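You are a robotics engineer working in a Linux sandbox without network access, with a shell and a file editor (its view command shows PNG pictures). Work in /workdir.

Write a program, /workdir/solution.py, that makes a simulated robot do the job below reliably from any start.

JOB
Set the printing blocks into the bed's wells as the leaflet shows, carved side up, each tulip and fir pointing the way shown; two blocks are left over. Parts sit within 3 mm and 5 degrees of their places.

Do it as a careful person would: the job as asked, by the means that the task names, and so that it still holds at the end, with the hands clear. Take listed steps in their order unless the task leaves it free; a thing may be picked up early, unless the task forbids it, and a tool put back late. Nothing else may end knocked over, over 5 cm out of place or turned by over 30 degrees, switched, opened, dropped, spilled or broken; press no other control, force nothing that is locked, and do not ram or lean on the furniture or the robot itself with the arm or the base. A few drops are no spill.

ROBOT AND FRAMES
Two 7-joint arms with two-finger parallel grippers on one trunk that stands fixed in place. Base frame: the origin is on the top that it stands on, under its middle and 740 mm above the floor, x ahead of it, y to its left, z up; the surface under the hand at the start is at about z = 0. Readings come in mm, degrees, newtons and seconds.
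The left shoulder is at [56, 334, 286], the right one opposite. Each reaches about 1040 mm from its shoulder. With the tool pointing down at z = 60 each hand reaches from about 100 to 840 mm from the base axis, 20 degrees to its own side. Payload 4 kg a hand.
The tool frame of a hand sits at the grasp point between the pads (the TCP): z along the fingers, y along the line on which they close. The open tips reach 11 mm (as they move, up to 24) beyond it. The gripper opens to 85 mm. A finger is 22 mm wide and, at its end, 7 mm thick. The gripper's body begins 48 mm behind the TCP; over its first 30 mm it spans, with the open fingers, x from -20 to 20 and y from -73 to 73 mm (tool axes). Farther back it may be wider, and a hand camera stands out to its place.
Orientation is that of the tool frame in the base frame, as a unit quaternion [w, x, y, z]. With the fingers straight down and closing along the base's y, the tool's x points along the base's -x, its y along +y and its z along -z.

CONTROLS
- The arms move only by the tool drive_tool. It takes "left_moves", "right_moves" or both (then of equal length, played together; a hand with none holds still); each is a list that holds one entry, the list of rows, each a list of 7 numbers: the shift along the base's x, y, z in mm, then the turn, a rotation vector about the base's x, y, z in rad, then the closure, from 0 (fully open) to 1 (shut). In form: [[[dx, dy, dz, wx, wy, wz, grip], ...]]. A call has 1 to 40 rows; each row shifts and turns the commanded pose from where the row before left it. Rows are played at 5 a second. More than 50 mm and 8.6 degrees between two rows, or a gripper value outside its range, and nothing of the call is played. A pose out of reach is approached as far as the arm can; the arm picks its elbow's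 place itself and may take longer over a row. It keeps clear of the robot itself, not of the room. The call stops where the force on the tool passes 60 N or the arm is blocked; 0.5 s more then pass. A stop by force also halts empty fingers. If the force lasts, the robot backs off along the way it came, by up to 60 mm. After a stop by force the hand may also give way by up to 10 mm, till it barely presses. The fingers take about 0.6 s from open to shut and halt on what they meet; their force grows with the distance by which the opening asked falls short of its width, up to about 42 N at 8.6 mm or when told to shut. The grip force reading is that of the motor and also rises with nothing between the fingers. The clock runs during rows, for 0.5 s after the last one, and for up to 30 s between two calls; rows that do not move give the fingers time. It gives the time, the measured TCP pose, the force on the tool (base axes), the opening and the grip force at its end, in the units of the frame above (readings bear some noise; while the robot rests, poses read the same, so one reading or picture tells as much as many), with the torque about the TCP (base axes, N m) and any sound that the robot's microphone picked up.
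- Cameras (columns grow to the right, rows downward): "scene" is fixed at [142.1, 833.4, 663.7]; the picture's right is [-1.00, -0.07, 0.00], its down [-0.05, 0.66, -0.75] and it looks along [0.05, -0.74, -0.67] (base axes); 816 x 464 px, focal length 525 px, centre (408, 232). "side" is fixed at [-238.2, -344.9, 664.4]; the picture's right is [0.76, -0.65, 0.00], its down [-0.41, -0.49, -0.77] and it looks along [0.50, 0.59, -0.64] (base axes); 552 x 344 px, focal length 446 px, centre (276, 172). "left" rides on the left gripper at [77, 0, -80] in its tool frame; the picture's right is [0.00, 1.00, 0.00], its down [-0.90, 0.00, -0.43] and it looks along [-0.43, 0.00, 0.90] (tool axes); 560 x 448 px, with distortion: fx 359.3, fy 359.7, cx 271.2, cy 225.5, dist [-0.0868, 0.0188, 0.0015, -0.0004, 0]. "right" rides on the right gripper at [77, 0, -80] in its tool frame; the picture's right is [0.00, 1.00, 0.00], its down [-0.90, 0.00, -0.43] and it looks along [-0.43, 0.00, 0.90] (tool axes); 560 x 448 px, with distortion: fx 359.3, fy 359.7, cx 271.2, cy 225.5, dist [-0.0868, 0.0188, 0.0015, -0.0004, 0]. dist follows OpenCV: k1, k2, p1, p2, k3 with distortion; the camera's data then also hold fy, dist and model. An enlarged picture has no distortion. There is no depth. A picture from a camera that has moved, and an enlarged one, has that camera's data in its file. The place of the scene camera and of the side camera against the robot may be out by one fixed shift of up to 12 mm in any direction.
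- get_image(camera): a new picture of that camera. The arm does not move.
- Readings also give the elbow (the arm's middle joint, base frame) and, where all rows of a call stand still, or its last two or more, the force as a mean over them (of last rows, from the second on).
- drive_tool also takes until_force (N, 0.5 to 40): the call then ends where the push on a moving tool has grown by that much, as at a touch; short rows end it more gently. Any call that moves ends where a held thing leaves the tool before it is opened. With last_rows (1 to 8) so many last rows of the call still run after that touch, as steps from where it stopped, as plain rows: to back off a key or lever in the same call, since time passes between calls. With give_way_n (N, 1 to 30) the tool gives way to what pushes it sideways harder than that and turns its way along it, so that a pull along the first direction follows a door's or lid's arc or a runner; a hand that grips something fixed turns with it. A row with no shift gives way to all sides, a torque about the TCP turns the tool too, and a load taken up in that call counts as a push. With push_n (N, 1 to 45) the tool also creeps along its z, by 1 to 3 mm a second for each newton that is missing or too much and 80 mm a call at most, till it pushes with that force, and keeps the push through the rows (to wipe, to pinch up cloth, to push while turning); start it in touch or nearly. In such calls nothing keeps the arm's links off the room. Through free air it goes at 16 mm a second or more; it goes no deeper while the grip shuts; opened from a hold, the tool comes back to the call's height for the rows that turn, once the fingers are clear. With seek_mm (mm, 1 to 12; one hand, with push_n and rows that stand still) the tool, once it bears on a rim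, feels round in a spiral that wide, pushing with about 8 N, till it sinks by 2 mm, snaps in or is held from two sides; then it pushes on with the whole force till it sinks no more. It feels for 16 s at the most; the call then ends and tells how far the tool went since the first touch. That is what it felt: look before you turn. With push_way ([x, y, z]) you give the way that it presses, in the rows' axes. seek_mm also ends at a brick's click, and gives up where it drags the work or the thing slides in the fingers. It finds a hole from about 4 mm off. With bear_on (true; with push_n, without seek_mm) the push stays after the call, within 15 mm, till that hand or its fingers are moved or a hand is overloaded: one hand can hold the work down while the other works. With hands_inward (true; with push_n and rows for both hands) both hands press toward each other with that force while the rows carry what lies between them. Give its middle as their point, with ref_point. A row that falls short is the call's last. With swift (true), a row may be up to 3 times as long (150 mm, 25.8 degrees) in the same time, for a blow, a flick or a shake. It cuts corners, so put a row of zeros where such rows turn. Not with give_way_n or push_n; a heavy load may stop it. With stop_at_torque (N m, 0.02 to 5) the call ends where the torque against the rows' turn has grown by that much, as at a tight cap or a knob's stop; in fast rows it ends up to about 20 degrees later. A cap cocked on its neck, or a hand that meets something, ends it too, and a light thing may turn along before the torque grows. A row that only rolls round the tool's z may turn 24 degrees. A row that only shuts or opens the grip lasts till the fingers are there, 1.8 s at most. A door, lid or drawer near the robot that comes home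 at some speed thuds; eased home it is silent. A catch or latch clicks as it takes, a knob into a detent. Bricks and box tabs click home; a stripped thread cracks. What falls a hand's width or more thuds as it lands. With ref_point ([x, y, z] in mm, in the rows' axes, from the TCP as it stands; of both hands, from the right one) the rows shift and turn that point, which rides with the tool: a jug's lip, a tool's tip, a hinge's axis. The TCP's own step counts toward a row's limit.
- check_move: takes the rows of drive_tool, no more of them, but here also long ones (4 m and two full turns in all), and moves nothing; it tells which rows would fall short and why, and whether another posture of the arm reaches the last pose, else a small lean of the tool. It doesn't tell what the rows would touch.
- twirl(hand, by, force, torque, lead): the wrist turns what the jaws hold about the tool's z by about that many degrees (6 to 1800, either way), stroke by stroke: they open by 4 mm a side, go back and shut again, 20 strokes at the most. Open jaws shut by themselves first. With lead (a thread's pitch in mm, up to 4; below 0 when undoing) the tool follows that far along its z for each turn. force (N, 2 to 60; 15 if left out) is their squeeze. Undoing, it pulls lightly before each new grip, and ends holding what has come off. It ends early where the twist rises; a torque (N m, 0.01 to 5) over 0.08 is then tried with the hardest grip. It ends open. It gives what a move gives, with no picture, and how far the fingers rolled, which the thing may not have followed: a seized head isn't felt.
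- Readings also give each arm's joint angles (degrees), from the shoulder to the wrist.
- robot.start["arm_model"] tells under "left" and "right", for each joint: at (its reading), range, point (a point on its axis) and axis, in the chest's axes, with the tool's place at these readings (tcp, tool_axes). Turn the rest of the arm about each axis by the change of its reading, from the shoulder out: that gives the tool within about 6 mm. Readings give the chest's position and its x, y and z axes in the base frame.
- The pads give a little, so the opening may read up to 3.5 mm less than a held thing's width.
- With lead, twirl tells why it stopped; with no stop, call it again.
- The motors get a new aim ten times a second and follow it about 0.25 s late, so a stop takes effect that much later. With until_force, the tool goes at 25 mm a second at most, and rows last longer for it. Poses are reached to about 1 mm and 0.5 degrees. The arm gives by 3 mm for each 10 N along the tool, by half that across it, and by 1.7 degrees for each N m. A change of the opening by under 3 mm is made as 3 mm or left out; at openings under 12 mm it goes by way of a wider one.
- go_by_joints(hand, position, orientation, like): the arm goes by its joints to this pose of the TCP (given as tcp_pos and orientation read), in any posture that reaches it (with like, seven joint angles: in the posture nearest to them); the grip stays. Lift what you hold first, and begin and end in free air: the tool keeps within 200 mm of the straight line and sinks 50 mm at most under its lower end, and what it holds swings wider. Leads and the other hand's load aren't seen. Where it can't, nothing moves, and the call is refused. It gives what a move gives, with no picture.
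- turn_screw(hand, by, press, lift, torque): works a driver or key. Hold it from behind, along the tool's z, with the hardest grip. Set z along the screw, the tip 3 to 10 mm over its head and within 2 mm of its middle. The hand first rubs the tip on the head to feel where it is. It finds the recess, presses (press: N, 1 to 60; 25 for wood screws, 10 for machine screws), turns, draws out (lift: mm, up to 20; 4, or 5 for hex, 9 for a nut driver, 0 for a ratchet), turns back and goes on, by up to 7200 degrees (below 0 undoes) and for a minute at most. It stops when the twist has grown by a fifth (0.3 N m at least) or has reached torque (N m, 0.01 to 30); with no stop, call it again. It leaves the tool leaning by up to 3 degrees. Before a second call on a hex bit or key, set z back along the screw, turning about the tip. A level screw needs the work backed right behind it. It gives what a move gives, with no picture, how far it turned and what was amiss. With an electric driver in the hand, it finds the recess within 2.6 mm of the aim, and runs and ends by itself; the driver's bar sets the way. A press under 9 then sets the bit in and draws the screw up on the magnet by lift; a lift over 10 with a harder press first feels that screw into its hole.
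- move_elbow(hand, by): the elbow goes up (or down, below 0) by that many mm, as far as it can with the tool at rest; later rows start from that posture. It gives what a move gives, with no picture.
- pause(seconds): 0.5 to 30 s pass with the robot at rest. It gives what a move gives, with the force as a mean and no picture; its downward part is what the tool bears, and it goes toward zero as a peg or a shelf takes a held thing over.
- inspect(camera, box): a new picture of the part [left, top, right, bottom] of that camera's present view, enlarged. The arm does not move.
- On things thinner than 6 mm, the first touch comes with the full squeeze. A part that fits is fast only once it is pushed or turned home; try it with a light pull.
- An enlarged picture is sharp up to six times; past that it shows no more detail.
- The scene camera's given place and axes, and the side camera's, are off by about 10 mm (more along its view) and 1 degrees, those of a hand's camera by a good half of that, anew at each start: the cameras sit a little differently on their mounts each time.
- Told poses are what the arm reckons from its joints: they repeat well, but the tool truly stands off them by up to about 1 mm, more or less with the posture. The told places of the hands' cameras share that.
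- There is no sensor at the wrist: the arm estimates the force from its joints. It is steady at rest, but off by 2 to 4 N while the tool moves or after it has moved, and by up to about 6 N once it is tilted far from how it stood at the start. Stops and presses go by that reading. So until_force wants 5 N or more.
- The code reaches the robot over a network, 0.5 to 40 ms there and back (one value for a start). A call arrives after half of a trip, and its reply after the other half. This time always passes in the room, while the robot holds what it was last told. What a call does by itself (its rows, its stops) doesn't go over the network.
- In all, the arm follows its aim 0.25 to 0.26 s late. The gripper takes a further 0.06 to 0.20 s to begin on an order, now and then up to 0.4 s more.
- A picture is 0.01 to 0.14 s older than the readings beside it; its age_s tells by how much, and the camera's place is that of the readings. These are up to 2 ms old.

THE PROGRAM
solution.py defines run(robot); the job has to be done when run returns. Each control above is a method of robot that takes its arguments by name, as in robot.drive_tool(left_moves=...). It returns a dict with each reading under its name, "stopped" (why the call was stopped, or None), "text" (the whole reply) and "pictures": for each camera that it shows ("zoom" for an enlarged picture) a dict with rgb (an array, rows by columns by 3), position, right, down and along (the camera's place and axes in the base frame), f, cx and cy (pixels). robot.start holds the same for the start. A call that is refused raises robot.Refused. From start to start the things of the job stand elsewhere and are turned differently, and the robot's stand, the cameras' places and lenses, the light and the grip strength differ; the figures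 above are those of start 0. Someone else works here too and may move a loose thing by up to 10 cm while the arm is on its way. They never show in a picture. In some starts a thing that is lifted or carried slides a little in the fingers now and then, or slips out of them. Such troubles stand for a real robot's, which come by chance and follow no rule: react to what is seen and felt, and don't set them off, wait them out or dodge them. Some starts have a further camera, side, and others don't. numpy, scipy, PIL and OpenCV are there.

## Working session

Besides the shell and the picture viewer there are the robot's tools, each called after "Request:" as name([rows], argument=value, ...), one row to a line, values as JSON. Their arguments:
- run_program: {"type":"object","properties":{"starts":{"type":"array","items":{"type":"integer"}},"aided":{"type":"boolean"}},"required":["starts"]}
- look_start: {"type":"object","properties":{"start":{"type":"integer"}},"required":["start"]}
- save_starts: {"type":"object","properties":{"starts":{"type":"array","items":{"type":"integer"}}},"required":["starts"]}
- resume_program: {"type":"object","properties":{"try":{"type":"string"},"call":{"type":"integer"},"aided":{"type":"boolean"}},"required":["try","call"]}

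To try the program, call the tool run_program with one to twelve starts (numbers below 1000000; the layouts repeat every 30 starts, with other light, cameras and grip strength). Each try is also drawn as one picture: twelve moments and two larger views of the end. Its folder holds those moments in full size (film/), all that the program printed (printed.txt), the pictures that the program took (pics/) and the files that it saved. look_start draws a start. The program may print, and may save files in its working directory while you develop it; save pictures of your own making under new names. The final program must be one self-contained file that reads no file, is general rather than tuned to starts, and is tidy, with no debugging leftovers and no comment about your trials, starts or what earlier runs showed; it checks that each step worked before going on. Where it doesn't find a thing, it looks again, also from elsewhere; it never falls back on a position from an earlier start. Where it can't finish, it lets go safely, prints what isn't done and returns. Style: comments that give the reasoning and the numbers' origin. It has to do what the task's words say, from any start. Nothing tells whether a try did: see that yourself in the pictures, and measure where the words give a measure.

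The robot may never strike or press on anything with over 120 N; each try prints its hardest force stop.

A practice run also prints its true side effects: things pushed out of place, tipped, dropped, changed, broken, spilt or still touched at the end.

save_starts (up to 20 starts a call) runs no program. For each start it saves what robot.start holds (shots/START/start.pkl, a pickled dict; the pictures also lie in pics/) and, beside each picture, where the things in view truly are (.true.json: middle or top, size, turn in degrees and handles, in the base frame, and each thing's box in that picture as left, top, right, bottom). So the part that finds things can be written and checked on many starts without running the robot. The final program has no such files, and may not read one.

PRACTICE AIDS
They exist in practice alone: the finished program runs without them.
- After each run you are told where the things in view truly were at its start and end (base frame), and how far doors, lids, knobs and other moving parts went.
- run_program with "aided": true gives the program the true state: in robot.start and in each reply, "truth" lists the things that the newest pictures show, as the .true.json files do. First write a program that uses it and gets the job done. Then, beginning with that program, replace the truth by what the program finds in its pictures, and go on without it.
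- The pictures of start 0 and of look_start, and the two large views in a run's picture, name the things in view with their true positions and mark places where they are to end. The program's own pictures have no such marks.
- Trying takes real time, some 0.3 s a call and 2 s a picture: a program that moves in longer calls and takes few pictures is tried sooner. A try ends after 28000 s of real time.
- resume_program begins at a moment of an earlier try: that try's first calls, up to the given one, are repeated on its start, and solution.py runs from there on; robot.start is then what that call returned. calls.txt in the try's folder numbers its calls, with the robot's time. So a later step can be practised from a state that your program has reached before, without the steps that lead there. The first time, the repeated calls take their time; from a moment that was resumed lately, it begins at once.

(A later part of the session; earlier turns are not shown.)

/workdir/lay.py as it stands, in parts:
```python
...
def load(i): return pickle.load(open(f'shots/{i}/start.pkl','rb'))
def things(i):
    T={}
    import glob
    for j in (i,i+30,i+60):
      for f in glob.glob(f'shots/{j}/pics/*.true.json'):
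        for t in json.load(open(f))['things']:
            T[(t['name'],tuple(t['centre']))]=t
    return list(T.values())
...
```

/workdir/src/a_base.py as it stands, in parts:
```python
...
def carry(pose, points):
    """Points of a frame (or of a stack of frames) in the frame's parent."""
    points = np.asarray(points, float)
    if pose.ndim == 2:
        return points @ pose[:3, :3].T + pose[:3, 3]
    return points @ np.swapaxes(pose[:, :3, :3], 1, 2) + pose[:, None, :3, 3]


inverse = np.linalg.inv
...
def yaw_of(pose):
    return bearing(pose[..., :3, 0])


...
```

```bash
cd /workdir && cat src/b_vision.py && cat t1.py lay.py show.py
```

```text
# ---- Pictures ----

class View:
    """A picture and its camera; `mount` takes the camera's told pose to its true one."""

    def __init__(self, picture, mount=np.eye(4)):
        self.rgb = np.ascontiguousarray(picture["rgb"])
        axes = np.array([picture["right"], picture["down"], picture["along"]]).T
        self.told = frame(Rotation.from_matrix(axes).as_matrix(), picture["position"])
        self.pose = self.told @ mount
        self.focal = np.array([picture["f"], picture.get("fy", picture["f"])], float)
        self.centre = np.array([picture["cx"], picture["cy"]], float)
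        self.dist = np.array(picture.get("dist", np.zeros(5)), float)
        self.size = np.array(self.rgb.shape[1::-1])

    def pixels(self, points, pose=None):
        pose = self.pose if pose is None else pose
        local = (np.asarray(points, float) - pose[:3, 3]) @ pose[:3, :3]
        depth = np.maximum(local[..., 2], 1e-3)
        x, y = local[..., 0] / depth, local[..., 1] / depth
        k1, k2, p1, p2, k3 = self.dist
        r2 = np.minimum(x * x + y * y, 1.5)  # the lens model folds over far outside the picture
        radial = 1 + r2 * (k1 + r2 * (k2 + r2 * k3))
        x, y = np.clip(x, -5, 5), np.clip(y, -5, 5)
        bent = np.stack([x * radial + 2 * p1 * x * y + p2 * (r2 + 2 * x * x),
                         y * radial + 2 * p2 * x * y + p1 * (r2 + 2 * y * y)], axis=-1)
        return bent * self.focal + self.centre

    def on_plane(self, pixel, z):
        """The point at height z that a pixel shows, or None where it looks over the horizon."""
        plain = ((np.asarray(pixel, float) - self.centre) / self.focal).reshape(1, 1, 2)
        ray = self.pose[:3, :3] @ [*cv2.undistortPoints(plain, np.eye(3), self.dist).ravel(), 1]
        return self.pose[:3, 3] + ray * (z - self.pose[2, 3]) / ray[2] if ray[2] < -0.1 else None

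    def shows(self, points, border=0):
        pixels = self.pixels(points)
        return np.all((pixels >= border) & (pixels <= self.size - 1 - border), axis=-1)

    def sample(self, image, points):
        """An image of this view at a grid of points in space; zero outside the picture."""
        return pick_up(image, self.pixels(points), cv2.INTER_LINEAR)

    def blot(self, solids):
        """A mask of the pixels that convex solids, given by their corners, hide."""
        mask = np.zeros(self.rgb.shape[:2], np.uint8)
        for solid in solids:
            cv2.fillConvexPoly(mask, cv2.convexHull(self.pixels(solid).astype(np.int32)), 1)
        return cv2.dilate(mask, np.ones((7, 7), np.uint8))

    @cached_property
    def tones(self):
        """log(R/G) and log(B/G) less the colour cast, and the brightness over the table's."""
        logs = np.log(cv2.GaussianBlur(self.rgb.astype(np.float32), (0, 0), 0.6) + 8)
        red, blue = logs[..., 0] - logs[..., 1], logs[..., 2] - logs[..., 1]
        bright = np.exp(logs.max(axis=2))
        grey = (np.hypot(red, blue) < 0.16) & (bright > 50) & (bright < 240)
        if grey.mean() > 0.05:
            red, blue = red - np.median(red[grey]), blue - np.median(blue[grey])
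        # The table is the darker part of what is grey; paper, wall and arms are far paler.
        table = grey & (bright < 165)
        return red, blue, bright / (np.median(bright[table]) if table.mean() > 0.03 else 100.0)

    @cached_property
    def masks(self):
        """Colour classes. Typical (red, blue) tones: tulip (0.9, -0.1), fir (-0.5, -0.5), rosette
        (-0.25, 0.55), lozenge (0.15, -0.9), block wood (0.15, -0.3), bed (0.35, -0.3)."""
        red, blue, bright = self.tones
        grey = np.hypot(red, blue) < 0.14
        classes = {
            "tulip": (red > 0.48) & (red + blue > 0.25),
            "fir": (red < -0.15) & (blue < -0.2),
            "rosette": (blue > 0.2) & (blue - red > 0.36),
            "lozenge": (blue < -0.6) & (red > -0.05) & (red < 0.1 - 0.2 * blue) & (bright > 1.4),
            "wood": (red > -0.02) & (red < 0.4) & (blue < -0.1) & (red + blue < 0.03) & (bright > 1.2),
            "brown": (red > 0.17) & (red < 0.7) & (blue < -0.06) & (red + blue > -0.12),
            "table": grey & (bright > 0.45) & (bright < 1.45),
            "white": (np.hypot(red, blue) < 0.2) & (bright > 1.5),
        }
        return {name: mask.astype(np.float32) for name, mask in classes.items()}

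    def shade(self, channel):
        """One colour channel, smoothed for finding edges."""
        return cv2.GaussianBlur(self.rgb[..., channel].astype(np.float32), (0, 0), 0.8)


def pick_up(image, pixels, interpolation):
    return cv2.remap(image, np.clip(pixels, -9, 9999).astype(np.float32), None, interpolation)


def likeness(samples, templates):
    """Correlation of sample vectors with template vectors."""
    centred = [unit(a - a.mean(axis=-1, keepdims=True)) for a in (samples, templates)]
    return centred[0] @ centred[1].T


# ---- Fitting known outlines to edges ----

def find_edges(view, shade, points, normals, up, reach, hidden=None):
    """Look for a dark-to-bright step along each outline point's normal, within `reach` pixels.

    Returns which points have one, and a function that measures in pixels how far the (moved)
    points lie from the steps found.
    """
    pixels = view.pixels(points)
    along = view.pixels(points + np.cross(up, normals)) - pixels
    across = unit(along[:, ::-1] * [-1, 1])
    across *= np.sign(np.sum((view.pixels(points + normals) - pixels) * across, axis=1))[:, None]
    offsets = np.arange(-reach - 0.5, reach + 0.6, 0.25)
    lines = pixels[:, None] + offsets[:, None] * across[:, None]
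    profile = sum(pick_up(shade, lines + side * along[:, None], cv2.INTER_CUBIC)
                  for side in (-0.5, 0, 0.5)) / 3
    slope = profile[:, 4:] - profile[:, :-4]
    rows = np.arange(len(points))
    best = slope.argmax(axis=1)
    inner = np.clip(best, 1, slope.shape[1] - 2)
    before, peak, after = (slope[rows, inner + k] for k in (-1, 0, 1))
    offset = offsets[inner + 2] + 0.125 * (before - after) / np.minimum(before - 2 * peak + after, -1e-6)
    found = (best == inner) & (peak > 0.03 * profile.mean(axis=1)) & view.shows(points, reach + 4)
    if hidden is not None:
        found &= pick_up(hidden, pixels[None], cv2.INTER_NEAREST)[0] == 0
    steps, across = (pixels + offset[:, None] * across)[found], across[found]
    return found, lambda moved, pose=None: np.sum((view.pixels(moved[found], pose) - steps) * across, axis=1)


def settle(misses, start, spread, reach):
    """Robust least squares on edge misses, with each unknown held to zero within its spread."""
    spread = np.asarray(spread, float)

    def residuals(values):
        miss = misses(values) / (0.15 * reach)
        # Cauchy loss on the misses only; 0.4 because neighbouring points share their errors.
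        return np.concatenate([0.4 * np.sign(miss) * np.sqrt(np.log1p(miss * miss)), values / spread])

    return least_squares(residuals, start, x_scale=spread, method="lm", max_nfev=12 * (len(spread) + 1)).x


@lru_cache(None)
def motif_parts(kind):
    half = np.array(HALF_OUTLINE[kind], float)
    outline = np.vstack([half, half[::-1] * [1, -1]])
    if kind != "rosette":
        return [outline]
    return [outline @ turn("z", 45 * k)[:2, :2] for k in range(8)]


@lru_cache(None)
def motif_raster(kind):
    """The motif at 0.1 mm a pixel; rows run along x and columns along y, from -30 mm."""
    raster = np.zeros((601, 601), np.uint8)
    for part in motif_parts(kind):
        cv2.fillPoly(raster, [np.round(part[:, ::-1] * 10 + 300).astype(np.int32)], 1)
    if kind == "rosette":
        cv2.circle(raster, (300, 300), 26, 1, -1)
    return raster


def on_motif(kind, points):
    index = np.clip(np.round(points[..., :2] * 10 + 300).astype(int), 0, 600)
    return motif_raster(kind)[index[..., 0], index[..., 1]] > 0


@lru_cache(None)
def motif_edges(kind):
    """Points about 1.5 mm apart along the motif's outline, and their outward normals."""
    points, normals = [], []
    for part in motif_parts(kind):
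        for start, end in zip(part, np.roll(part, -1, axis=0)):
            count = int(norm(end - start) / 1.5)
            for share in (np.arange(count) + 1) / (count + 1):
                points.append([*(start + share * (end - start)), 0])
                normals.append([*unit((end - start)[::-1] * [1, -1]), 0])
    return np.array(points), np.array(normals)


def motif_silhouette(kind, eye):
    """The outline points of the raised motif that an eye (block frame) sees against the wood."""
    points, normals = motif_edges(kind)
    slant = (eye - points)[:, :2] / max(eye[2] - MOTIF_TOP, 1.0)
    # A flank that faces the eye shows, so there the silhouette runs along the flank's foot.
    height = np.where(np.sum(slant * normals[:, :2], axis=1) > 0, BODY_TOP, MOTIF_TOP)
    beside = points[:, :2] + normals[:, :2]
    free = np.ones(len(points), bool)
    for z in np.linspace(MOTIF_TOP, BODY_TOP, 4):
        ray = beside + slant * (z - height)[:, None]
        free &= ~on_motif(kind, ray)
    free &= abs(ray).max(axis=1) < BLOCK_HALF - 1
    return np.column_stack([points[:, :2], height])[free], normals[free]


def fit_block(view, kind, guess, spread, reaches=(4, 2.5, 1.5)):
    """Refine a block's pose; `spread` tells how far it may be off (shift and turn, own axes).

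    Returns the pose and the share of the motif's outline that lies on an edge of the picture.
    """
    shade = view.shade(MOTIF_CHANNEL[kind])
    values = np.zeros(7)  # the last is a swelling of the outline, which takes up blur and glare
    for reach in reaches:
        pose = guess @ nudge(values[:6])
        points, normals = motif_silhouette(kind, carry(inverse(pose), view.pose[:3, 3]))
        if len(points) < 12:
            return pose, 0.0
        _, miss = find_edges(view, shade, carry(pose, points + values[6] * normals),
                             normals @ pose[:3, :3].T, pose[:3, 2], reach)

        def misses(v):
            return miss(carry(guess @ nudge(v[:6]), points + v[6] * normals))

        values = settle(misses, values, [*spread, 0.25], reach)
    return guess @ nudge(values[:6]), np.sum(abs(misses(values)) < 0.7) / len(points)


# Each well's rim as points with normals that lead out of the well, which is the darker side.
RIM_NORMALS = np.repeat([(1.0, 0, 0), (0, 1, 0), (-1, 0, 0), (0, -1, 0)], 7, axis=0)
RIM_POINTS = (WELL_HALF * RIM_NORMALS + [0, 0, BED_TOP]
              + np.tile(np.linspace(-15, 15, 7), 4)[:, None] * np.cross([0, 0, 1], RIM_NORMALS))


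def fit_bed(views, bed, spread, reaches, solids=()):
    """Fit the wells' rims in views of one camera, leaving out what the solids hide.

    `spread` is for the bed's x, y and yaw, and for a shift and turn of the camera on its mount.
    Returns the bed's pose, that change of the mount, and how many rim points lie on edges.
    """
    points = np.vstack([RIM_POINTS + [x, y, 0] for x, y in WELLS])
    normals = np.tile(RIM_NORMALS, (len(WELLS), 1))
    shades, hidden = [view.shade(0) for view in views], [view.blot(solids) for view in views]
    origins = [view.pose for view in views]

    def unpack(v):
        return bed @ level(v[0], v[1], 0, v[2]), nudge(v[3:]) if len(v) > 3 else np.eye(4)

    def misses(v):
        pose, mount = unpack(v)
        return np.concatenate([miss(carry(pose, points), origin @ mount)
                               for (_, miss), origin in zip(edges, origins)])

    values = np.zeros(len(spread))
    for reach in reaches:
        pose, mount = unpack(values)
        for view, origin in zip(views, origins):
            view.pose = origin @ mount
        edges = [find_edges(view, shade, carry(pose, points), normals @ pose[:3, :3].T, pose[:3, 2], reach, mask)
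                 for view, shade, mask in zip(views, shades, hidden)]
        values = settle(misses, values, spread, reach)
    return *unpack(values), int(np.sum(abs(misses(values)) < 0.7))


# ---- Finding things without a first guess ----

PATCH = lattice(np.arange(-26.0, 27), np.arange(-26.0, 27))
PATCH_RIM = (norm(PATCH) > 18) & (norm(PATCH) < 26)
PATCH_YAWS = np.arange(0.0, 360, 5)


@lru_cache(None)
def block_templates(kind):
    """For each yaw: the motif and the top face in a patch centred on the motif, and that centre."""
    centre = np.array([*(np.argwhere(motif_raster(kind)).mean(axis=0) / 10 - 30), 0])
    local = [PATCH @ turn("z", yaw) + centre for yaw in PATCH_YAWS]
    motifs = [cv2.GaussianBlur(on_motif(kind, p).astype(np.float32), (0, 0), 1.0).ravel() for p in local]
    tops = [(abs(p).max(axis=-1) < BLOCK_HALF)[PATCH_RIM].astype(np.float32) for p in local]
    return np.array(motifs), np.array(tops), centre


def motif_blobs(view):
    """(kind, pixel, area in pixels) of each patch of a motif's colour."""
    for kind in HALF_OUTLINE:
        mask = view.masks[kind].astype(np.uint8)
        _, labels, stats, _ = cv2.connectedComponentsWithStats(
            cv2.morphologyEx(mask, cv2.MORPH_CLOSE, np.ones((5, 5), np.uint8)))
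        for label, (left, top, width, height, area) in enumerate(stats):
            if label and area >= 12:
                window = np.s_[top:top + height, left:left + width]
                own = np.argwhere((labels[window] == label) & (mask[window] > 0))
                if len(own) >= 10:
                    yield kind, own.mean(axis=0)[::-1] + [left, top], len(own)


def match_block(view, kind, middle):
    """The upright block that best explains a motif centred at a point, and its score (to 1)."""
    motifs, tops, centre = block_templates(kind)
    patch = cv2.GaussianBlur(view.sample(view.masks[kind], PATCH + middle), (0, 0), 0.8)
    motif_score = likeness(patch.ravel(), motifs)
    # The square top face tells the yaw where the motif can't: a rosette repeats every 45 degrees.
    face = view.sample(view.masks["wood"] * view.tones[2], PATCH + middle - [0, 0, 1.5])
    face_score = likeness(face[PATCH_RIM], tops)
    best = np.argmax(motif_score + 0.5 * face_score)
    pose = level(middle[0], middle[1], middle[2] - (BODY_TOP + MOTIF_TOP) / 2, PATCH_YAWS[best])
    return pose @ frame(position=-centre), motif_score[best] if face_score[best] > 0.25 else 0.0


def best_placement(layers, kernels, origin, cell, yaws):
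    """Slide and turn kernels (functions of local x, y) over top-down maps; the best pose and score."""
    reach = np.arange(-260 // cell, 260 // cell + 1) * cell
    grid = lattice(reach, reach)
    best = (-np.inf, None)
    for yaw in yaws:
        local = grid @ turn("z", yaw)
        score = sum(cv2.filter2D(layer, -1, kernel(local[..., 0], local[..., 1]).astype(np.float32),
                                 borderType=cv2.BORDER_CONSTANT) for layer, kernel in zip(layers, kernels))
        index = np.unravel_index(score.argmax(), score.shape)
        if score[index] > best[0]:
            best = (score[index], level(*(origin + cell * np.array(index)), 0, yaw))
    return best[1], best[0]


def top_down(views, name, middle, half, cell, z):
    """The share of views in which each cell of a square at height z has a colour class."""
    steps = np.arange(-half, half + 1, cell)
    grid = lattice(middle[0] + steps, middle[1] + steps, z)
    shown = sum(view.shows(grid) for view in views)
    return (sum(view.sample(view.masks[name], grid) for view in views) / np.maximum(shown, 1)).astype(np.float32)


def find_bed(views, middle, half, cell, yaws):
    """The bed is a brown rectangle with bare table round it. Score 2 is a perfect match."""
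    def inside(x, y, margin=0):
        return (x > BED_BACK - margin) & (x < -BED_BACK + margin) & (abs(y) < BED_SIDE + margin)

    def brown(x, y):
        ring = inside(x, y, 30) & ~inside(x, y)
        return inside(x, y) / inside(x, y).sum() - ring / ring.sum()

    layers = [top_down(views, name, middle, half, cell, BED_TOP) for name in ("brown", "table")]
    return best_placement(layers, [brown, lambda x, y: -brown(x, y)], np.subtract(middle, half), cell, yaws)


def with_brass_ahead(views, bed):
    """The wells look alike after a half turn, so the yellow strip has to tell the bed's way."""
    strip = lattice(np.arange(92.0, 124, 2), np.arange(-100.0, 101, 5), BED_TOP)

    def yellowness(pose):
        total = 0.0
        for view in views:
            red, blue, _ = view.tones
            total += view.sample(np.maximum(-blue - red - 0.15, 0), carry(pose, strip)).mean(axis=1).max()
        return total

    return max((bed, bed @ level(0, 0, 0, 180)), key=yellowness)


def find_leaflet(views, middle, half, cell, yaws):
    """The sheet's foot is a white line with table before it and beyond its ends. Score up to 2."""
    def white(x, y):
        paper = (x > 0) & (x < 14) & (abs(y) < SHEET_HALF)
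        before = (x < 0) & (x > -14) & (abs(y) < SHEET_HALF)
        beyond = (abs(x - 4) < 8) & (abs(y) > SHEET_HALF) & (abs(y) < SHEET_HALF + 40)
        return paper / paper.sum() - 0.75 * before / before.sum() - 0.25 * beyond / beyond.sum()

    layers = [top_down(views, name, middle, half, cell, 0.0) for name in ("white", "table")]
    return best_placement(layers, [white, lambda x, y: -white(x, y)], np.subtract(middle, half), cell, yaws)


def read_panel(view, leaflet):
    """Each well's (kind, yaw in the bed frame) from the FROM ABOVE panel, or None if unclear."""
    steps = np.arange(-95, 95, 0.5)
    grid = carry(sheet_of(leaflet), lattice(PANEL[0] + steps, PANEL[1] + steps))
    # The panel is the dark rectangle round the expected place; opening takes off text and rules.
    palest = view.sample(view.rgb.min(axis=2).astype(np.float32), grid)
    dark = (palest < 0.65 * np.percentile(palest, 90)).astype(np.uint8)
    dark = cv2.morphologyEx(dark, cv2.MORPH_OPEN, np.ones((9, 9), np.uint8))
    shapes = [shape for shape in cv2.findContours(dark, cv2.RETR_LIST, cv2.CHAIN_APPROX_SIMPLE)[0]
              if cv2.pointPolygonTest(shape, (len(steps) / 2,) * 2, False) > 0 and cv2.contourArea(shape) > 35000]
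    if not shapes:
        return None
    quad = cv2.approxPolyDP(cv2.convexHull(min(shapes, key=cv2.contourArea)), 12, True)[:, 0, ::-1]
    if len(quad) != 4:
        return None
    ahead, left = (quad > quad.mean(axis=0)).T
    model = np.column_stack([np.where(ahead, BED_FRONT, BED_BACK), np.where(left, BED_SIDE, -BED_SIDE)])
    to_picture = cv2.getPerspectiveTransform(model.astype(np.float32),
                                             view.pixels(grid[quad[:, 0], quad[:, 1]]).astype(np.float32))
    cell = lattice(np.arange(-19.0, 20), np.arange(-19.0, 20))
    choices = [(kind, yaw) for kind in ("tulip", "fir") for yaw in (0, 90, 180, 270)] + [("rosette", 0)]
    pattern = []
    for well in WELLS:
        pixels = cv2.perspectiveTransform(lattice(np.arange(-23.0, 24), np.arange(-23.0, 24))[..., :2] + well,
                                          to_picture)
        scores = [cv2.matchTemplate(cv2.GaussianBlur(pick_up(view.masks[kind], pixels, cv2.INTER_LINEAR), (0, 0), 1),
                                    cv2.GaussianBlur(on_motif(kind, cell @ turn("z", yaw)).astype(np.float32), (0, 0), 1),
                                    cv2.TM_CCOEFF_NORMED).max() for kind, yaw in choices]
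        second, first = np.sort(scores)[-2:]
        if first < 0.7 or first - second < 0.08:
            return None
        pattern.append(choices[np.argmax(scores)])
    return pattern


import time,pickle,json
exec(open('src/a_base.py').read()+open('src/b_vision.py').read())
from lay import load,things
from show import grid
beds={}
for i in list(range(34))+[60,61]:
    s=load(i); t=time.time()
    V=[View(p) for n,p in s['pictures'].items() if n!='side' or i%2==0]
    bed,sc=find_bed(V,(350,0),600,6,np.arange(-90,90,4)); bed=with_brass_ahead(V,bed); t1=time.time()-t
    lf,ls=find_leaflet(V,carry(bed,(190,0,0))[:2],450,5,yaw_of(bed)+np.arange(-40,41,3)); t2=time.time()-t
    T=things(i%30); L=[t for t in T if t['name']=='leaflet'][0]; Lt=level(*L['centre'][:2],0,L['yaw']+90)@level(-96,0)
    e=inverse(Lt)@lf
    lz=[carry(inverse(bed),t['centre']).round()[:2].tolist() for t in T if 'loz' in t['name']][:1]
    print(i,bed[:2,3],round(yaw_of(bed)),'%.2f'%sc,'leaf err',e[:2,3].round(),round(yaw_of(e)),'%.2f'%ls,'rel',(inverse(bed)@Lt)[:2,3].round(),round(yaw_of(inverse(bed)@Lt)),lz,'%.1f %.1f'%(t1,t2))
    beds[i]=bed
pickle.dump(beds,open('beds.pkl','wb'))
import pickle,cv2,numpy as np,json
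def load(i): return pickle.load(open(f'shots/{i}/start.pkl','rb'))
def things(i):
    T={}
    import glob
    for j in (i,i+30,i+60):
      for f in glob.glob(f'shots/{j}/pics/*.true.json'):
        for t in json.load(open(f))['things']:
            T[(t['name'],tuple(t['centre']))]=t
    return list(T.values())
if __name__=='__main__':
  ims=[]
  S=0.26
  for i in range(30):
    im=np.full((250,370,3),255,np.uint8)
    def px(p): return (int(185-p[1]*S),int(215-p[0]*S))
    for c,r in (((60,330),48),((60,-330),48),((0,0),45)):
        cv2.circle(im,px(c),int(r*S),(0,0,0),1)
    for t in things(i):
        a=np.radians(t['yaw']);R=np.array([[np.cos(a),-np.sin(a)],[np.sin(a),np.cos(a)]])
        q=[px(np.array(t['centre'][:2])+R@(np.array(k)*np.array(t['size'][:2])/2)) for k in ((1,1),(1,-1),(-1,-1),(-1,1))]
        col={'tul':(0,0,255),'ros':(255,0,0),'fir':(0,160,0),'loz':(0,200,220)}.get(t['name'][:3])
        if col: cv2.fillPoly(im,[np.array(q)],col)
        else: cv2.polylines(im,[np.array(q)],True,(100,100,100))
    cv2.putText(im,str(i),(5,20),0,0.7,(0,0,0),2);cv2.rectangle(im,(0,0),(369,249),(0,0,0))
    ims.append(im)
  cv2.imwrite('v/lay.png',np.vstack([np.hstack(ims[k:k+5]) for k in range(0,30,5)]))
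  for i in range(30):
    B=[t for t in things(i) if 'block' in t['name']]
    P=np.array([t['centre'][:2] for t in B])
    d=np.linalg.norm(P[:,None]-P[None],axis=2)+np.eye(len(P))*999
    print(i,len(B),'minsep %.0f'%d.min(),'Lbase %.0f'%np.linalg.norm(P-[60,330],axis=1).min(),'Rbase %.0f'%np.linalg.norm(P-[60,-330],axis=1).min(),'mast %.0f'%np.linalg.norm(P,axis=1).min())
import pickle,cv2,numpy as np,sys
def grid(ims,n,size=None,out='v/a.png',rgb=True):
    if size is None: size=(max(i.shape[1] for i in ims),max(i.shape[0] for i in ims))
    o=[]
    for i in ims:
        if i.ndim==2: i=np.dstack([i]*3)
        s=min(size[0]/i.shape[1],size[1]/i.shape[0])
        if abs(s-1)>1e-3: i=cv2.resize(i,None,fx=s,fy=s,interpolation=cv2.INTER_AREA if s<1 else cv2.INTER_CUBIC)
        c=np.zeros((size[1],size[0],3),np.uint8); i=i[:size[1],:size[0]]; c[:i.shape[0],:i.shape[1]]=i; o.append(c)
    while len(o)%n: o.append(o[0]*0)
    im=np.vstack([np.hstack(o[k:k+n]) for k in range(0,len(o),n)])
    cv2.imwrite(out,im[:,:,::-1] if rgb else im)
```

```bash
cd /workdir && python lay.py && cat solution.py && python -c "
from lay import *
s=load(0)
for k,v in s.items():
    if k not in ('pictures','text'): print(k, v)
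print(s['text'])
"
```

```text
0 14 minsep 68 Lbase 93 Rbase 245 mast 152
1 16 minsep 1 Lbase 96 Rbase 358 mast 169
2 14 minsep 72 Lbase 135 Rbase 89 mast 94
3 14 minsep 72 Lbase 105 Rbase 364 mast 156
4 14 minsep 72 Lbase 119 Rbase 135 mast 220
5 12 minsep 62 Lbase 125 Rbase 174 mast 220
6 14 minsep 72 Lbase 98 Rbase 222 mast 154
7 13 minsep 69 Lbase 363 Rbase 138 mast 132
8 14 minsep 71 Lbase 319 Rbase 123 mast 153
9 14 minsep 70 Lbase 112 Rbase 200 mast 99
10 14 minsep 72 Lbase 247 Rbase 144 mast 97
11 14 minsep 64 Lbase 128 Rbase 392 mast 211
12 14 minsep 69 Lbase 152 Rbase 293 mast 116
13 13 minsep 67 Lbase 100 Rbase 113 mast 130
14 14 minsep 66 Lbase 100 Rbase 205 mast 135
15 13 minsep 72 Lbase 154 Rbase 155 mast 98
16 13 minsep 62 Lbase 100 Rbase 111 mast 148
17 14 minsep 72 Lbase 110 Rbase 135 mast 113
18 14 minsep 62 Lbase 97 Rbase 251 mast 136
19 13 minsep 91 Lbase 348 Rbase 108 mast 103
20 12 minsep 62 Lbase 229 Rbase 100 mast 113
21 14 minsep 64 Lbase 94 Rbase 378 mast 168
22 14 minsep 64 Lbase 142 Rbase 215 mast 150
23 14 minsep 63 Lbase 91 Rbase 188 mast 184
24 12 minsep 66 Lbase 303 Rbase 100 mast 105
25 12 minsep 70 Lbase 134 Rbase 145 mast 164
26 14 minsep 61 Lbase 118 Rbase 255 mast 186
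27 12 minsep 79 Lbase 84 Rbase 163 mast 132
28 12 minsep 67 Lbase 289 Rbase 89 mast 133
29 12 minsep 73 Lbase 172 Rbase 180 mast 150
import numpy as np, cv2, pickle, json
from scipy.spatial.transform import Rotation as Rot
def q2R(q): return Rot.from_quat([q[1],q[2],q[3],q[0]]).as_matrix()
def R2q(R):
    x,y,z,w=Rot.from_matrix(R).as_quat(); return [float(w),float(x),float(y),float(z)]
def Rz(a): return Rot.from_euler('z',a,degrees=True).as_matrix()
def Ry(a): return Rot.from_euler('y',a,degrees=True).as_matrix()
DOWN=np.diag([-1.,1,-1])
class X:
    def __init__(s,robot):
        s.r=robot; s.last=robot.start; s.g={'left':0,'right':0}
    def pose(s,h): return np.array(s.last[h+'_tcp_pos']),q2R(s.last[h+'_orientation'])
    def rows(s,h,p,R,g,step=40,ang=8):
        p0,R0=s.pose(h); d=np.array(p)-p0; w=Rot.from_matrix(R@R0.T).as_rotvec()
        n=int(max(1,np.ceil(np.linalg.norm(d)/step),np.ceil(np.degrees(np.linalg.norm(w))/ang)))
        return [[*map(float,d/n),*map(float,w/n),g]]*n
    def go(s,h,p,R,g=None,step=40,ang=8,**k):
        if g is not None: s.g[h]=g
        s.last=s.r.drive_tool(**{h+'_moves':[s.rows(h,p,R,s.g[h],step,ang)]},**k)
        return s.last
def proj(c,P):
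    d=np.array(P,float)-c['position']
    x,y,z=d@c['right'],d@c['down'],d@c['along']
    return c['cx']+c['f']*x/z,c['cy']+c['f']*y/z
class Y(X):
    def __init__(s,robot):
        X.__init__(s,robot); s.cmd={h:X.pose(s,h) for h in ('left','right')}
    def to(s,h,p,R,g=None,step=40,ang=8,pad=0,**k):
        if g is not None: s.g[h]=g
        p0,R0=s.cmd[h]; d=np.array(p)-p0; w=Rot.from_matrix(R@R0.T).as_rotvec()
        n=int(max(1,np.ceil(np.linalg.norm(d)/step),np.ceil(np.degrees(np.linalg.norm(w))/ang)))
        s.last=s.r.drive_tool(**{h+'_moves':[[[*map(float,d/n),*map(float,w/n),s.g[h]]]*n+[[0]*6+[s.g[h]]]*pad]},**k)
        s.cmd[h]=(np.array(p,float),R) if not s.last['stopped'] else s.pose(h)
        return s.last
    def st(s,t,h='right'):
        r=s.last; p,R=s.pose(h)
        print(t,r['clock'],'S' if r['stopped'] else '-',r[h+'_tcp_pos'],np.degrees(Rot.from_matrix(R@s.cmd[h][1].T).as_rotvec()).round(1),r[h+'_ft_force'],r[h+'_moment'],r[h+'_gripper_width'],r[h+'_gripper_force'])
import time
def run(robot):
    x=Y(robot); log=[]; t0=time.time()
    def keep(tag,r): log.append((tag,r,x.last)); return r
    h='right'
    x.to('left',[380,560,300],DOWN)
    x.to(h,[330,-260,60],DOWN,g=.553)
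    x.to(h,[330,-260,30],DOWN)
    x.to(h,[330,-260,15],DOWN,step=1,until_force=5); x.st('touch38'); 
    x.to(h,[330,-260,30],DOWN,g=.35)
    x.to(h,[330,-260,10],DOWN,step=1,until_force=5); x.st('touch55')
    x.to(h,[330,-260,90],DOWN)
    B=np.array([291.65,-27.27,0]); R=Rz(74.69-90)@DOWN
    x.to(h,B+[0,0,80],R); x.st('hover'); keep('hover',robot.get_image(camera=h))
    x.to(h,B+[0,0,35],R,step=5); x.st('down')
    x.to(h,B+[0,0,35],R,g=1); x.st('grip')
    x.to(h,B+[0,0,100],R); x.st('up')
    W=np.array([305.16,150.15,0])+Rz(-.55)@[14,-28,0]; R=Rz(-.55)@DOWN; print(W,time.time()-t0)
    x.to(h,W+[0,0,100],R); keep('over',robot.get_image(camera=h))
    for off in ((0,0,0),(1,0,0),(2,0,0),(3,0,0),(-1,0,0),(-2,0,0),(-3,0,0),(0,1,0),(0,2,0),(0,-1,0),(0,-2,0),(0,0,3)):
        o=np.array([off[0],off[1],0]); Q=Rz(off[2])@R
        x.to(h,W+o+[0,0,70],Q)
        x.to(h,W+o+[0,0,58],Q,step=4); x.st(('over',off))
        keep('low',robot.get_image(camera=h))
        x.to(h,W+o+[0,0,38],Q,step=1.5,until_force=12); x.st('   in')
        if off==(0,0,0): keep('in',robot.get_image(camera=h))
        x.to(h,x.cmd[h][0]+[0,0,15],Q,step=5)
    print(time.time()-t0)
    x.to(h,W+[3,2,80],R);x.to(h,W+[3,2,55],R,step=12)
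    r=robot.drive_tool(right_moves=[[[0,0,0,0,0,0,1]]*3],push_n=10,seek_mm=5); x.last=r; x.st('seek'); print(r['the right tool went since the first touch'])
    print(time.time()-t0)
    keep('seek',robot.get_image(camera=h))
    print(time.time()-t0)
    pickle.dump(log,open('log.pkl','wb'))
stopped None
clock 0.0
left_tcp_pos [444.8, 312.9, 282.4]
left_orientation [0.001, -0.002, 1.0, -0.001]
left_ft_force [0.0, 0.0, 0.0]
left_moment [0.0, 0.0, 0.0]
left_gripper_width 85.2
left_gripper_force 0.1
left_joint angles [-47.4, 29.3, -75.3, 95.9, 29.0, 77.6, 147.2]
left_elbow [188.0, 484.1, 656.0]
right_tcp_pos [376.5, -2.6, 323.4]
right_orientation [0.0, 0.0, 1.0, -0.001]
right_ft_force [0.0, 0.0, 0.0]
right_moment [0.0, 0.0, 0.0]
right_gripper_width 85.2
right_gripper_force 0.1
right_joint angles [47.9, 20.1, 3.0, 78.7, -0.9, 81.3, 135.1]
right_elbow [161.0, -226.0, 681.0]
chest position [-0.1, -0.2, 285.8]
chest axes [[1.0, 0.0, 0.0], [0.0, 1.0, 0.0], [0.0, 0.0, 1.0]]
arm_model {'left': {'at': [-47.36, 29.29, -75.3, 95.93, 28.98, 77.55, 147.16], 'range': [[-175.0, 175.0], [-126.0, 126.0], [-175.0, 175.0], [2.0, 145.0], [-175.0, 175.0], [-117.0, 117.0], [-175.0, 175.0]], 'point': [[60.0, 330.0, -128.3], [56.0, 333.6, 0.0], [121.1, 413.7, 183.5], [188.3, 484.3, 370.0], [357.3, 369.4, 328.5], [444.4, 313.4, 305.9], [444.6, 313.1, 138.5]], 'axis': [[0.0, 0.0, -1.0], [-0.7356, 0.6774, 0.0], [0.3314, 0.3598, 0.8722], [0.3849, 0.7925, -0.4732], [0.8226, -0.527, -0.2136], [0.5395, 0.842, 0.0001], [0.0018, -0.001, -1.0]], 'slides': [False, False, False, False, False, False, False], 'tcp': [444.8, 313.0, -3.6], 'tool_axes': [[-1.0, -0.0034, -0.0018], [-0.0034, 1.0, -0.001], [0.0018, -0.001, -1.0]]}, 'right': {'at': [47.86, 20.07, 2.98, 78.73, -0.94, 81.3, 135.08], 'range': [[-175.0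, 175.0], [-126.0, 126.0], [-175.0, 175.0], [2.0, 145.0], [-175.0, 175.0], [-117.0, 117.0], [-175.0, 175.0]], 'point': [[60.0, -330.0, -128.3], [64.0, -333.6, 0.0], [117.1, -284.4, 197.6], [161.1, -226.3, 395.1], [302.5, -76.4, 363.2], [376.5, -2.4, 347.1], [376.5, -2.7, 179.6]], 'axis': [[0.0, 0.0, 1.0], [-0.7415, 0.671, 0.0], [-0.2302, -0.2544, -0.9393], [-0.7077, 0.7063, -0.0179], [-0.7001, -0.6976, 0.1525], [-0.706, 0.7082, -0.0017], [-0.0004, 0.0021, 1.0]], 'slides': [False, False, False, False, False, False, False], 'tcp': [376.5, -2.9, 37.6], 'tool_axes': [[-1.0, 0.0001, -0.0004], [0.0001, 1.0, -0.0021], [0.0004, -0.0021, -1.0]]}}
clock: 0.0
left_tcp_pos: [444.8, 312.9, 282.4]
left_orientation: [0.001, -0.002, 1.0, -0.001]
left_ft_force: [0.0, 0.0, 0.0]
left_moment: [0.0, 0.0, 0.0]
left_gripper_width: 85.2
left_gripper_force: 0.1
left_joint angles: [-47.4, 29.3, -75.3, 95.9, 29.0, 77.6, 147.2]
left_elbow: [188.0, 484.1, 656.0]
right_tcp_pos: [376.5, -2.6, 323.4]
right_orientation: [0.0, 0.0, 1.0, -0.001]
right_ft_force: [0.0, 0.0, 0.0]
right_moment: [0.0, 0.0, 0.0]
right_gripper_width: 85.2
right_gripper_force: 0.1
right_joint angles: [47.9, 20.1, 3.0, 78.7, -0.9, 81.3, 135.1]
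right_elbow: [161.0, -226.0, 681.0]
chest position: [-0.1, -0.2, 285.8]
chest axes: [[1.0, 0.0, 0.0], [0.0, 1.0, 0.0], [0.0, 0.0, 1.0]]
```

View /workdir/start0/pics/000_scene.png

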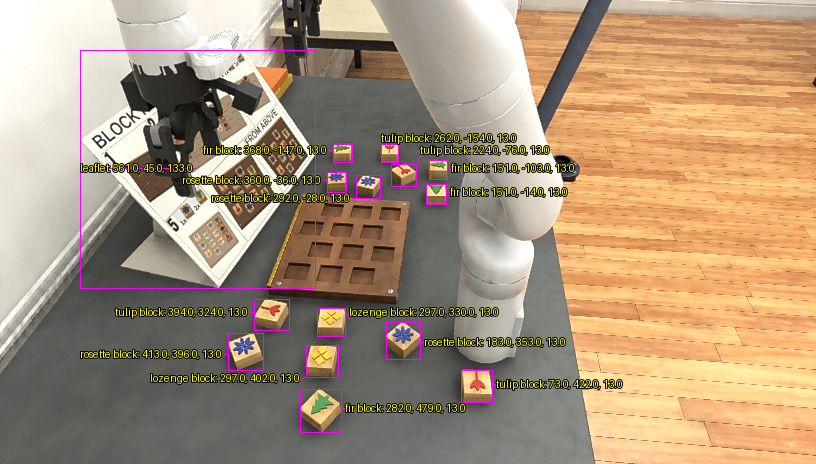

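```bash
cd /workdir && cat > t2.py <<'E'
import pickle
exec(open('src/a_base.py').read()+open('src/b_vision.py').read())
from lay import load,things
beds=pickle.load(open('beds.pkl','rb'))
P=[]
for i in range(30):
    s=load(i); b=beds[i]
    if i in (2,25,29): 
        print(i,'bad bed',s['left_tcp_pos'],s['right_tcp_pos']); continue
    L=[carry(inverse(b),t['centre']) for t in things(i) if 'block' in t['name']]
    P+=L
    print(i,b[:2,3],round(yaw_of(b)),np.round(s['left_tcp_pos']),np.round(s['right_tcp_pos']),np.round(s['left_joint angles'])[[2,4,6]],np.round(s['right_joint angles'])[[2,4,6]])
P=np.array(P); print(P.min(0),P.max(0)); print(P[P[:,0]>130].round())
print(set(t['name'] for i in range(30) for t in things(i)))
print([t for t in things(0) if 'block' not in t['name']])
print(s['pictures']['left'].keys(), s['pictures']['left']['right'], s['pictures']['left']['position'])
E
python t2.py
```

```text
0 [302. 150.] -2 [445. 313. 282.] [376.  -3. 323.] [-75.  29. 147.] [  3.  -1. 135.]
1 [392. 240.] -46 [434. 460. 350.] [370.  69. 324.] [  33.   -7. -153.] [ -1.   0. 128.]
2 bad bed [536.7, 86.9, 255.3] [432.1, -454.0, 260.9]
3 [386. 258.] -46 [411. 498. 312.] [374.  42. 304.] [  52.  -12. -141.] [  4.  -2. 132.]
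4 [308. 138.] -2 [480. 254. 290.] [ 502. -208.  281.] [-59.  24. 147.] [-52.  24. 143.]
5 [302.  36.] 2 [542.  30. 348.] [ 448. -402.  343.] [-15.  10. 143.] [  78.  -22. -144.]
6 [290. 144.] 2 [433. 409. 300.] [375. -37. 343.] [  71.  -19. -146.] [ -7.   2. 135.]
7 [ 332. -186.] 46 [542. -35. 289.] [ 426. -525.  344.] [ -6.   4. 141.] [  29.   -7. -144.]
8 [ 386. -252.] 46 [376.  -4. 246.] [ 365. -490.  328.] [  4.  -2. 135.] [  27.   -2. -149.]
9 [308. 156.] -2 [438. 514. 345.] [376. -19. 250.] [  37.  -10. -144.] [ -4.   2. 134.]
10 [ 338. -168.] 42 [376. -18. 255.] [ 450. -521.  284.] [-24.  11. 123.] [  40.  -14. -140.]
11 [392. 252.] -46 [407. 477. 291.] [373.  46. 253.] [  53.  -12. -144.] [ -1.   0. 130.]
12 [392. 246.] -46 [429. 547. 332.] [377.   4. 254.] [  34.  -10. -140.] [ -0.   0. 134.]
13 [290.  60.] -2 [442. 127. 320.] [ 477. -260.  264.] [-32.  11. 142.] [-54.  23. 149.]
14 [290.  36.] 2 [496. 222. 243.] [ 432. -156.  309.] [-52.  25. 143.] [-43.  13. 142.]
15 [302.  60.] -2 [542.  40. 330.] [ 460. -290.  322.] [-17.  10. 143.] [-84.  34. 140.]
16 [332.  66.] 2 [535.  91. 264.] [ 540. -390.  287.] [-29.  17. 141.] [  53.  -24. -152.]
17 [320. 144.] 2 [466. 279. 279.] [368. -76. 323.] [-70.  29. 144.] [-15.   4. 137.]
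18 [296. 126.] 2 [488. 356. 291.] [ 446. -112.  292.] [  66.  -24. -152.] [-33.  12. 139.]
19 [ 386. -252.] 54 [537. -82. 326.] [ 431. -483.  265.] [ -2.   2. 139.] [  48.  -14. -142.]
20 [ 314. -186.] 46 [538. -67. 318.] [ 461. -492.  314.] [ -0.   0. 140.] [  49.  -16. -142.]
21 [392. 234.] -46 [444. 527. 326.] [374.  40. 244.] [  32.   -9. -144.] [  2.  -1. 131.]
22 [302. 138.] 2 [404. 220. 336.] [ 439. -138.  255.] [-88.  29. 130.] [-37.  14. 139.]
23 [302. 144.] -2 [429. 166. 306.] [ 438. -138.  277.] [-29.   8. 148.] [-36.  13. 141.]
24 [ 326. -180.] 46 [544.  -1. 317.] [ 484. -519.  332.] [ -9.   6. 143.] [  49.  -19. -139.]
25 bad bed [542.5, -37.5, 336.9] [398.3, -370.7, 302.0]
26 [284. 156.] -2 [404. 222. 333.] [ 438. -139.  308.] [-88.  29. 130.] [-37.  12. 142.]
27 [314.  60.] 2 [542.  37. 339.] [ 364. -282.  331.] [-17.  11. 143.] [ 71.  28. 134.]
28 [ 254. -240.] 46 [543.  -8. 322.] [ 399. -541.  310.] [ -7.   5. 143.] [  30.   -7. -140.]
29 bad bed [542.3, 33.8, 338.2] [448.2, -408.5, 305.8]
[-299.91880472 -445.53640928   13.        ] [274.92589112 461.19506963  13.        ]
[[ 275.  172.   13.]
 [ 136. -174.   13.]
 [ 145.  193.   13.]
 [ 159.  322.   13.]
 [ 185. -251.   13.]
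 [ 134.  241.   13.]
 [ 219.  290.   13.]
 [ 171.  164.   13.]
 [ 132.  182.   13.]
 [ 186.  142.   13.]
 [ 165.  188.   13.]
 [ 133.  320.   13.]
 [ 230.  140.   13.]
 [ 185. -237.   13.]
 [ 131.  294.   13.]
 [ 158.  166.   13.]
 [ 194. -188.   13.]
 [ 149. -173.   13.]
 [ 147.  277.   13.]]
{'leaflet', 'linen cop', 'fir block', 'sample ledger', 'tulip block', 'lozenge block', 'rosette block'}
[{'name': 'leaflet', 'centre': [561.0, 45.0, 133.0], 'size': [420.0, 193.0, 265.0], 'yaw': -100.0, 'tilt': 0, 'foot_top_z': [0.0, 265.0], 'box': [-26, 122, 140, 417]}, {'name': 'linen cop', 'centre': [700.0, 670.0, 75.0], 'size': [68.0, 65.0, 150.0], 'yaw': 40.0, 'tilt': 0, 'foot_top_z': [0.0, 150.0], 'box': [468, 291, 569, 415]}]
dict_keys(['position', 'right', 'down', 'along', 'f', 'cx', 'cy', 'fy', 'dist', 'model', 'age_s', 'rgb']) [8.e-04 1.e+00 6.e-04] [465.2  32.8 419.2]
```

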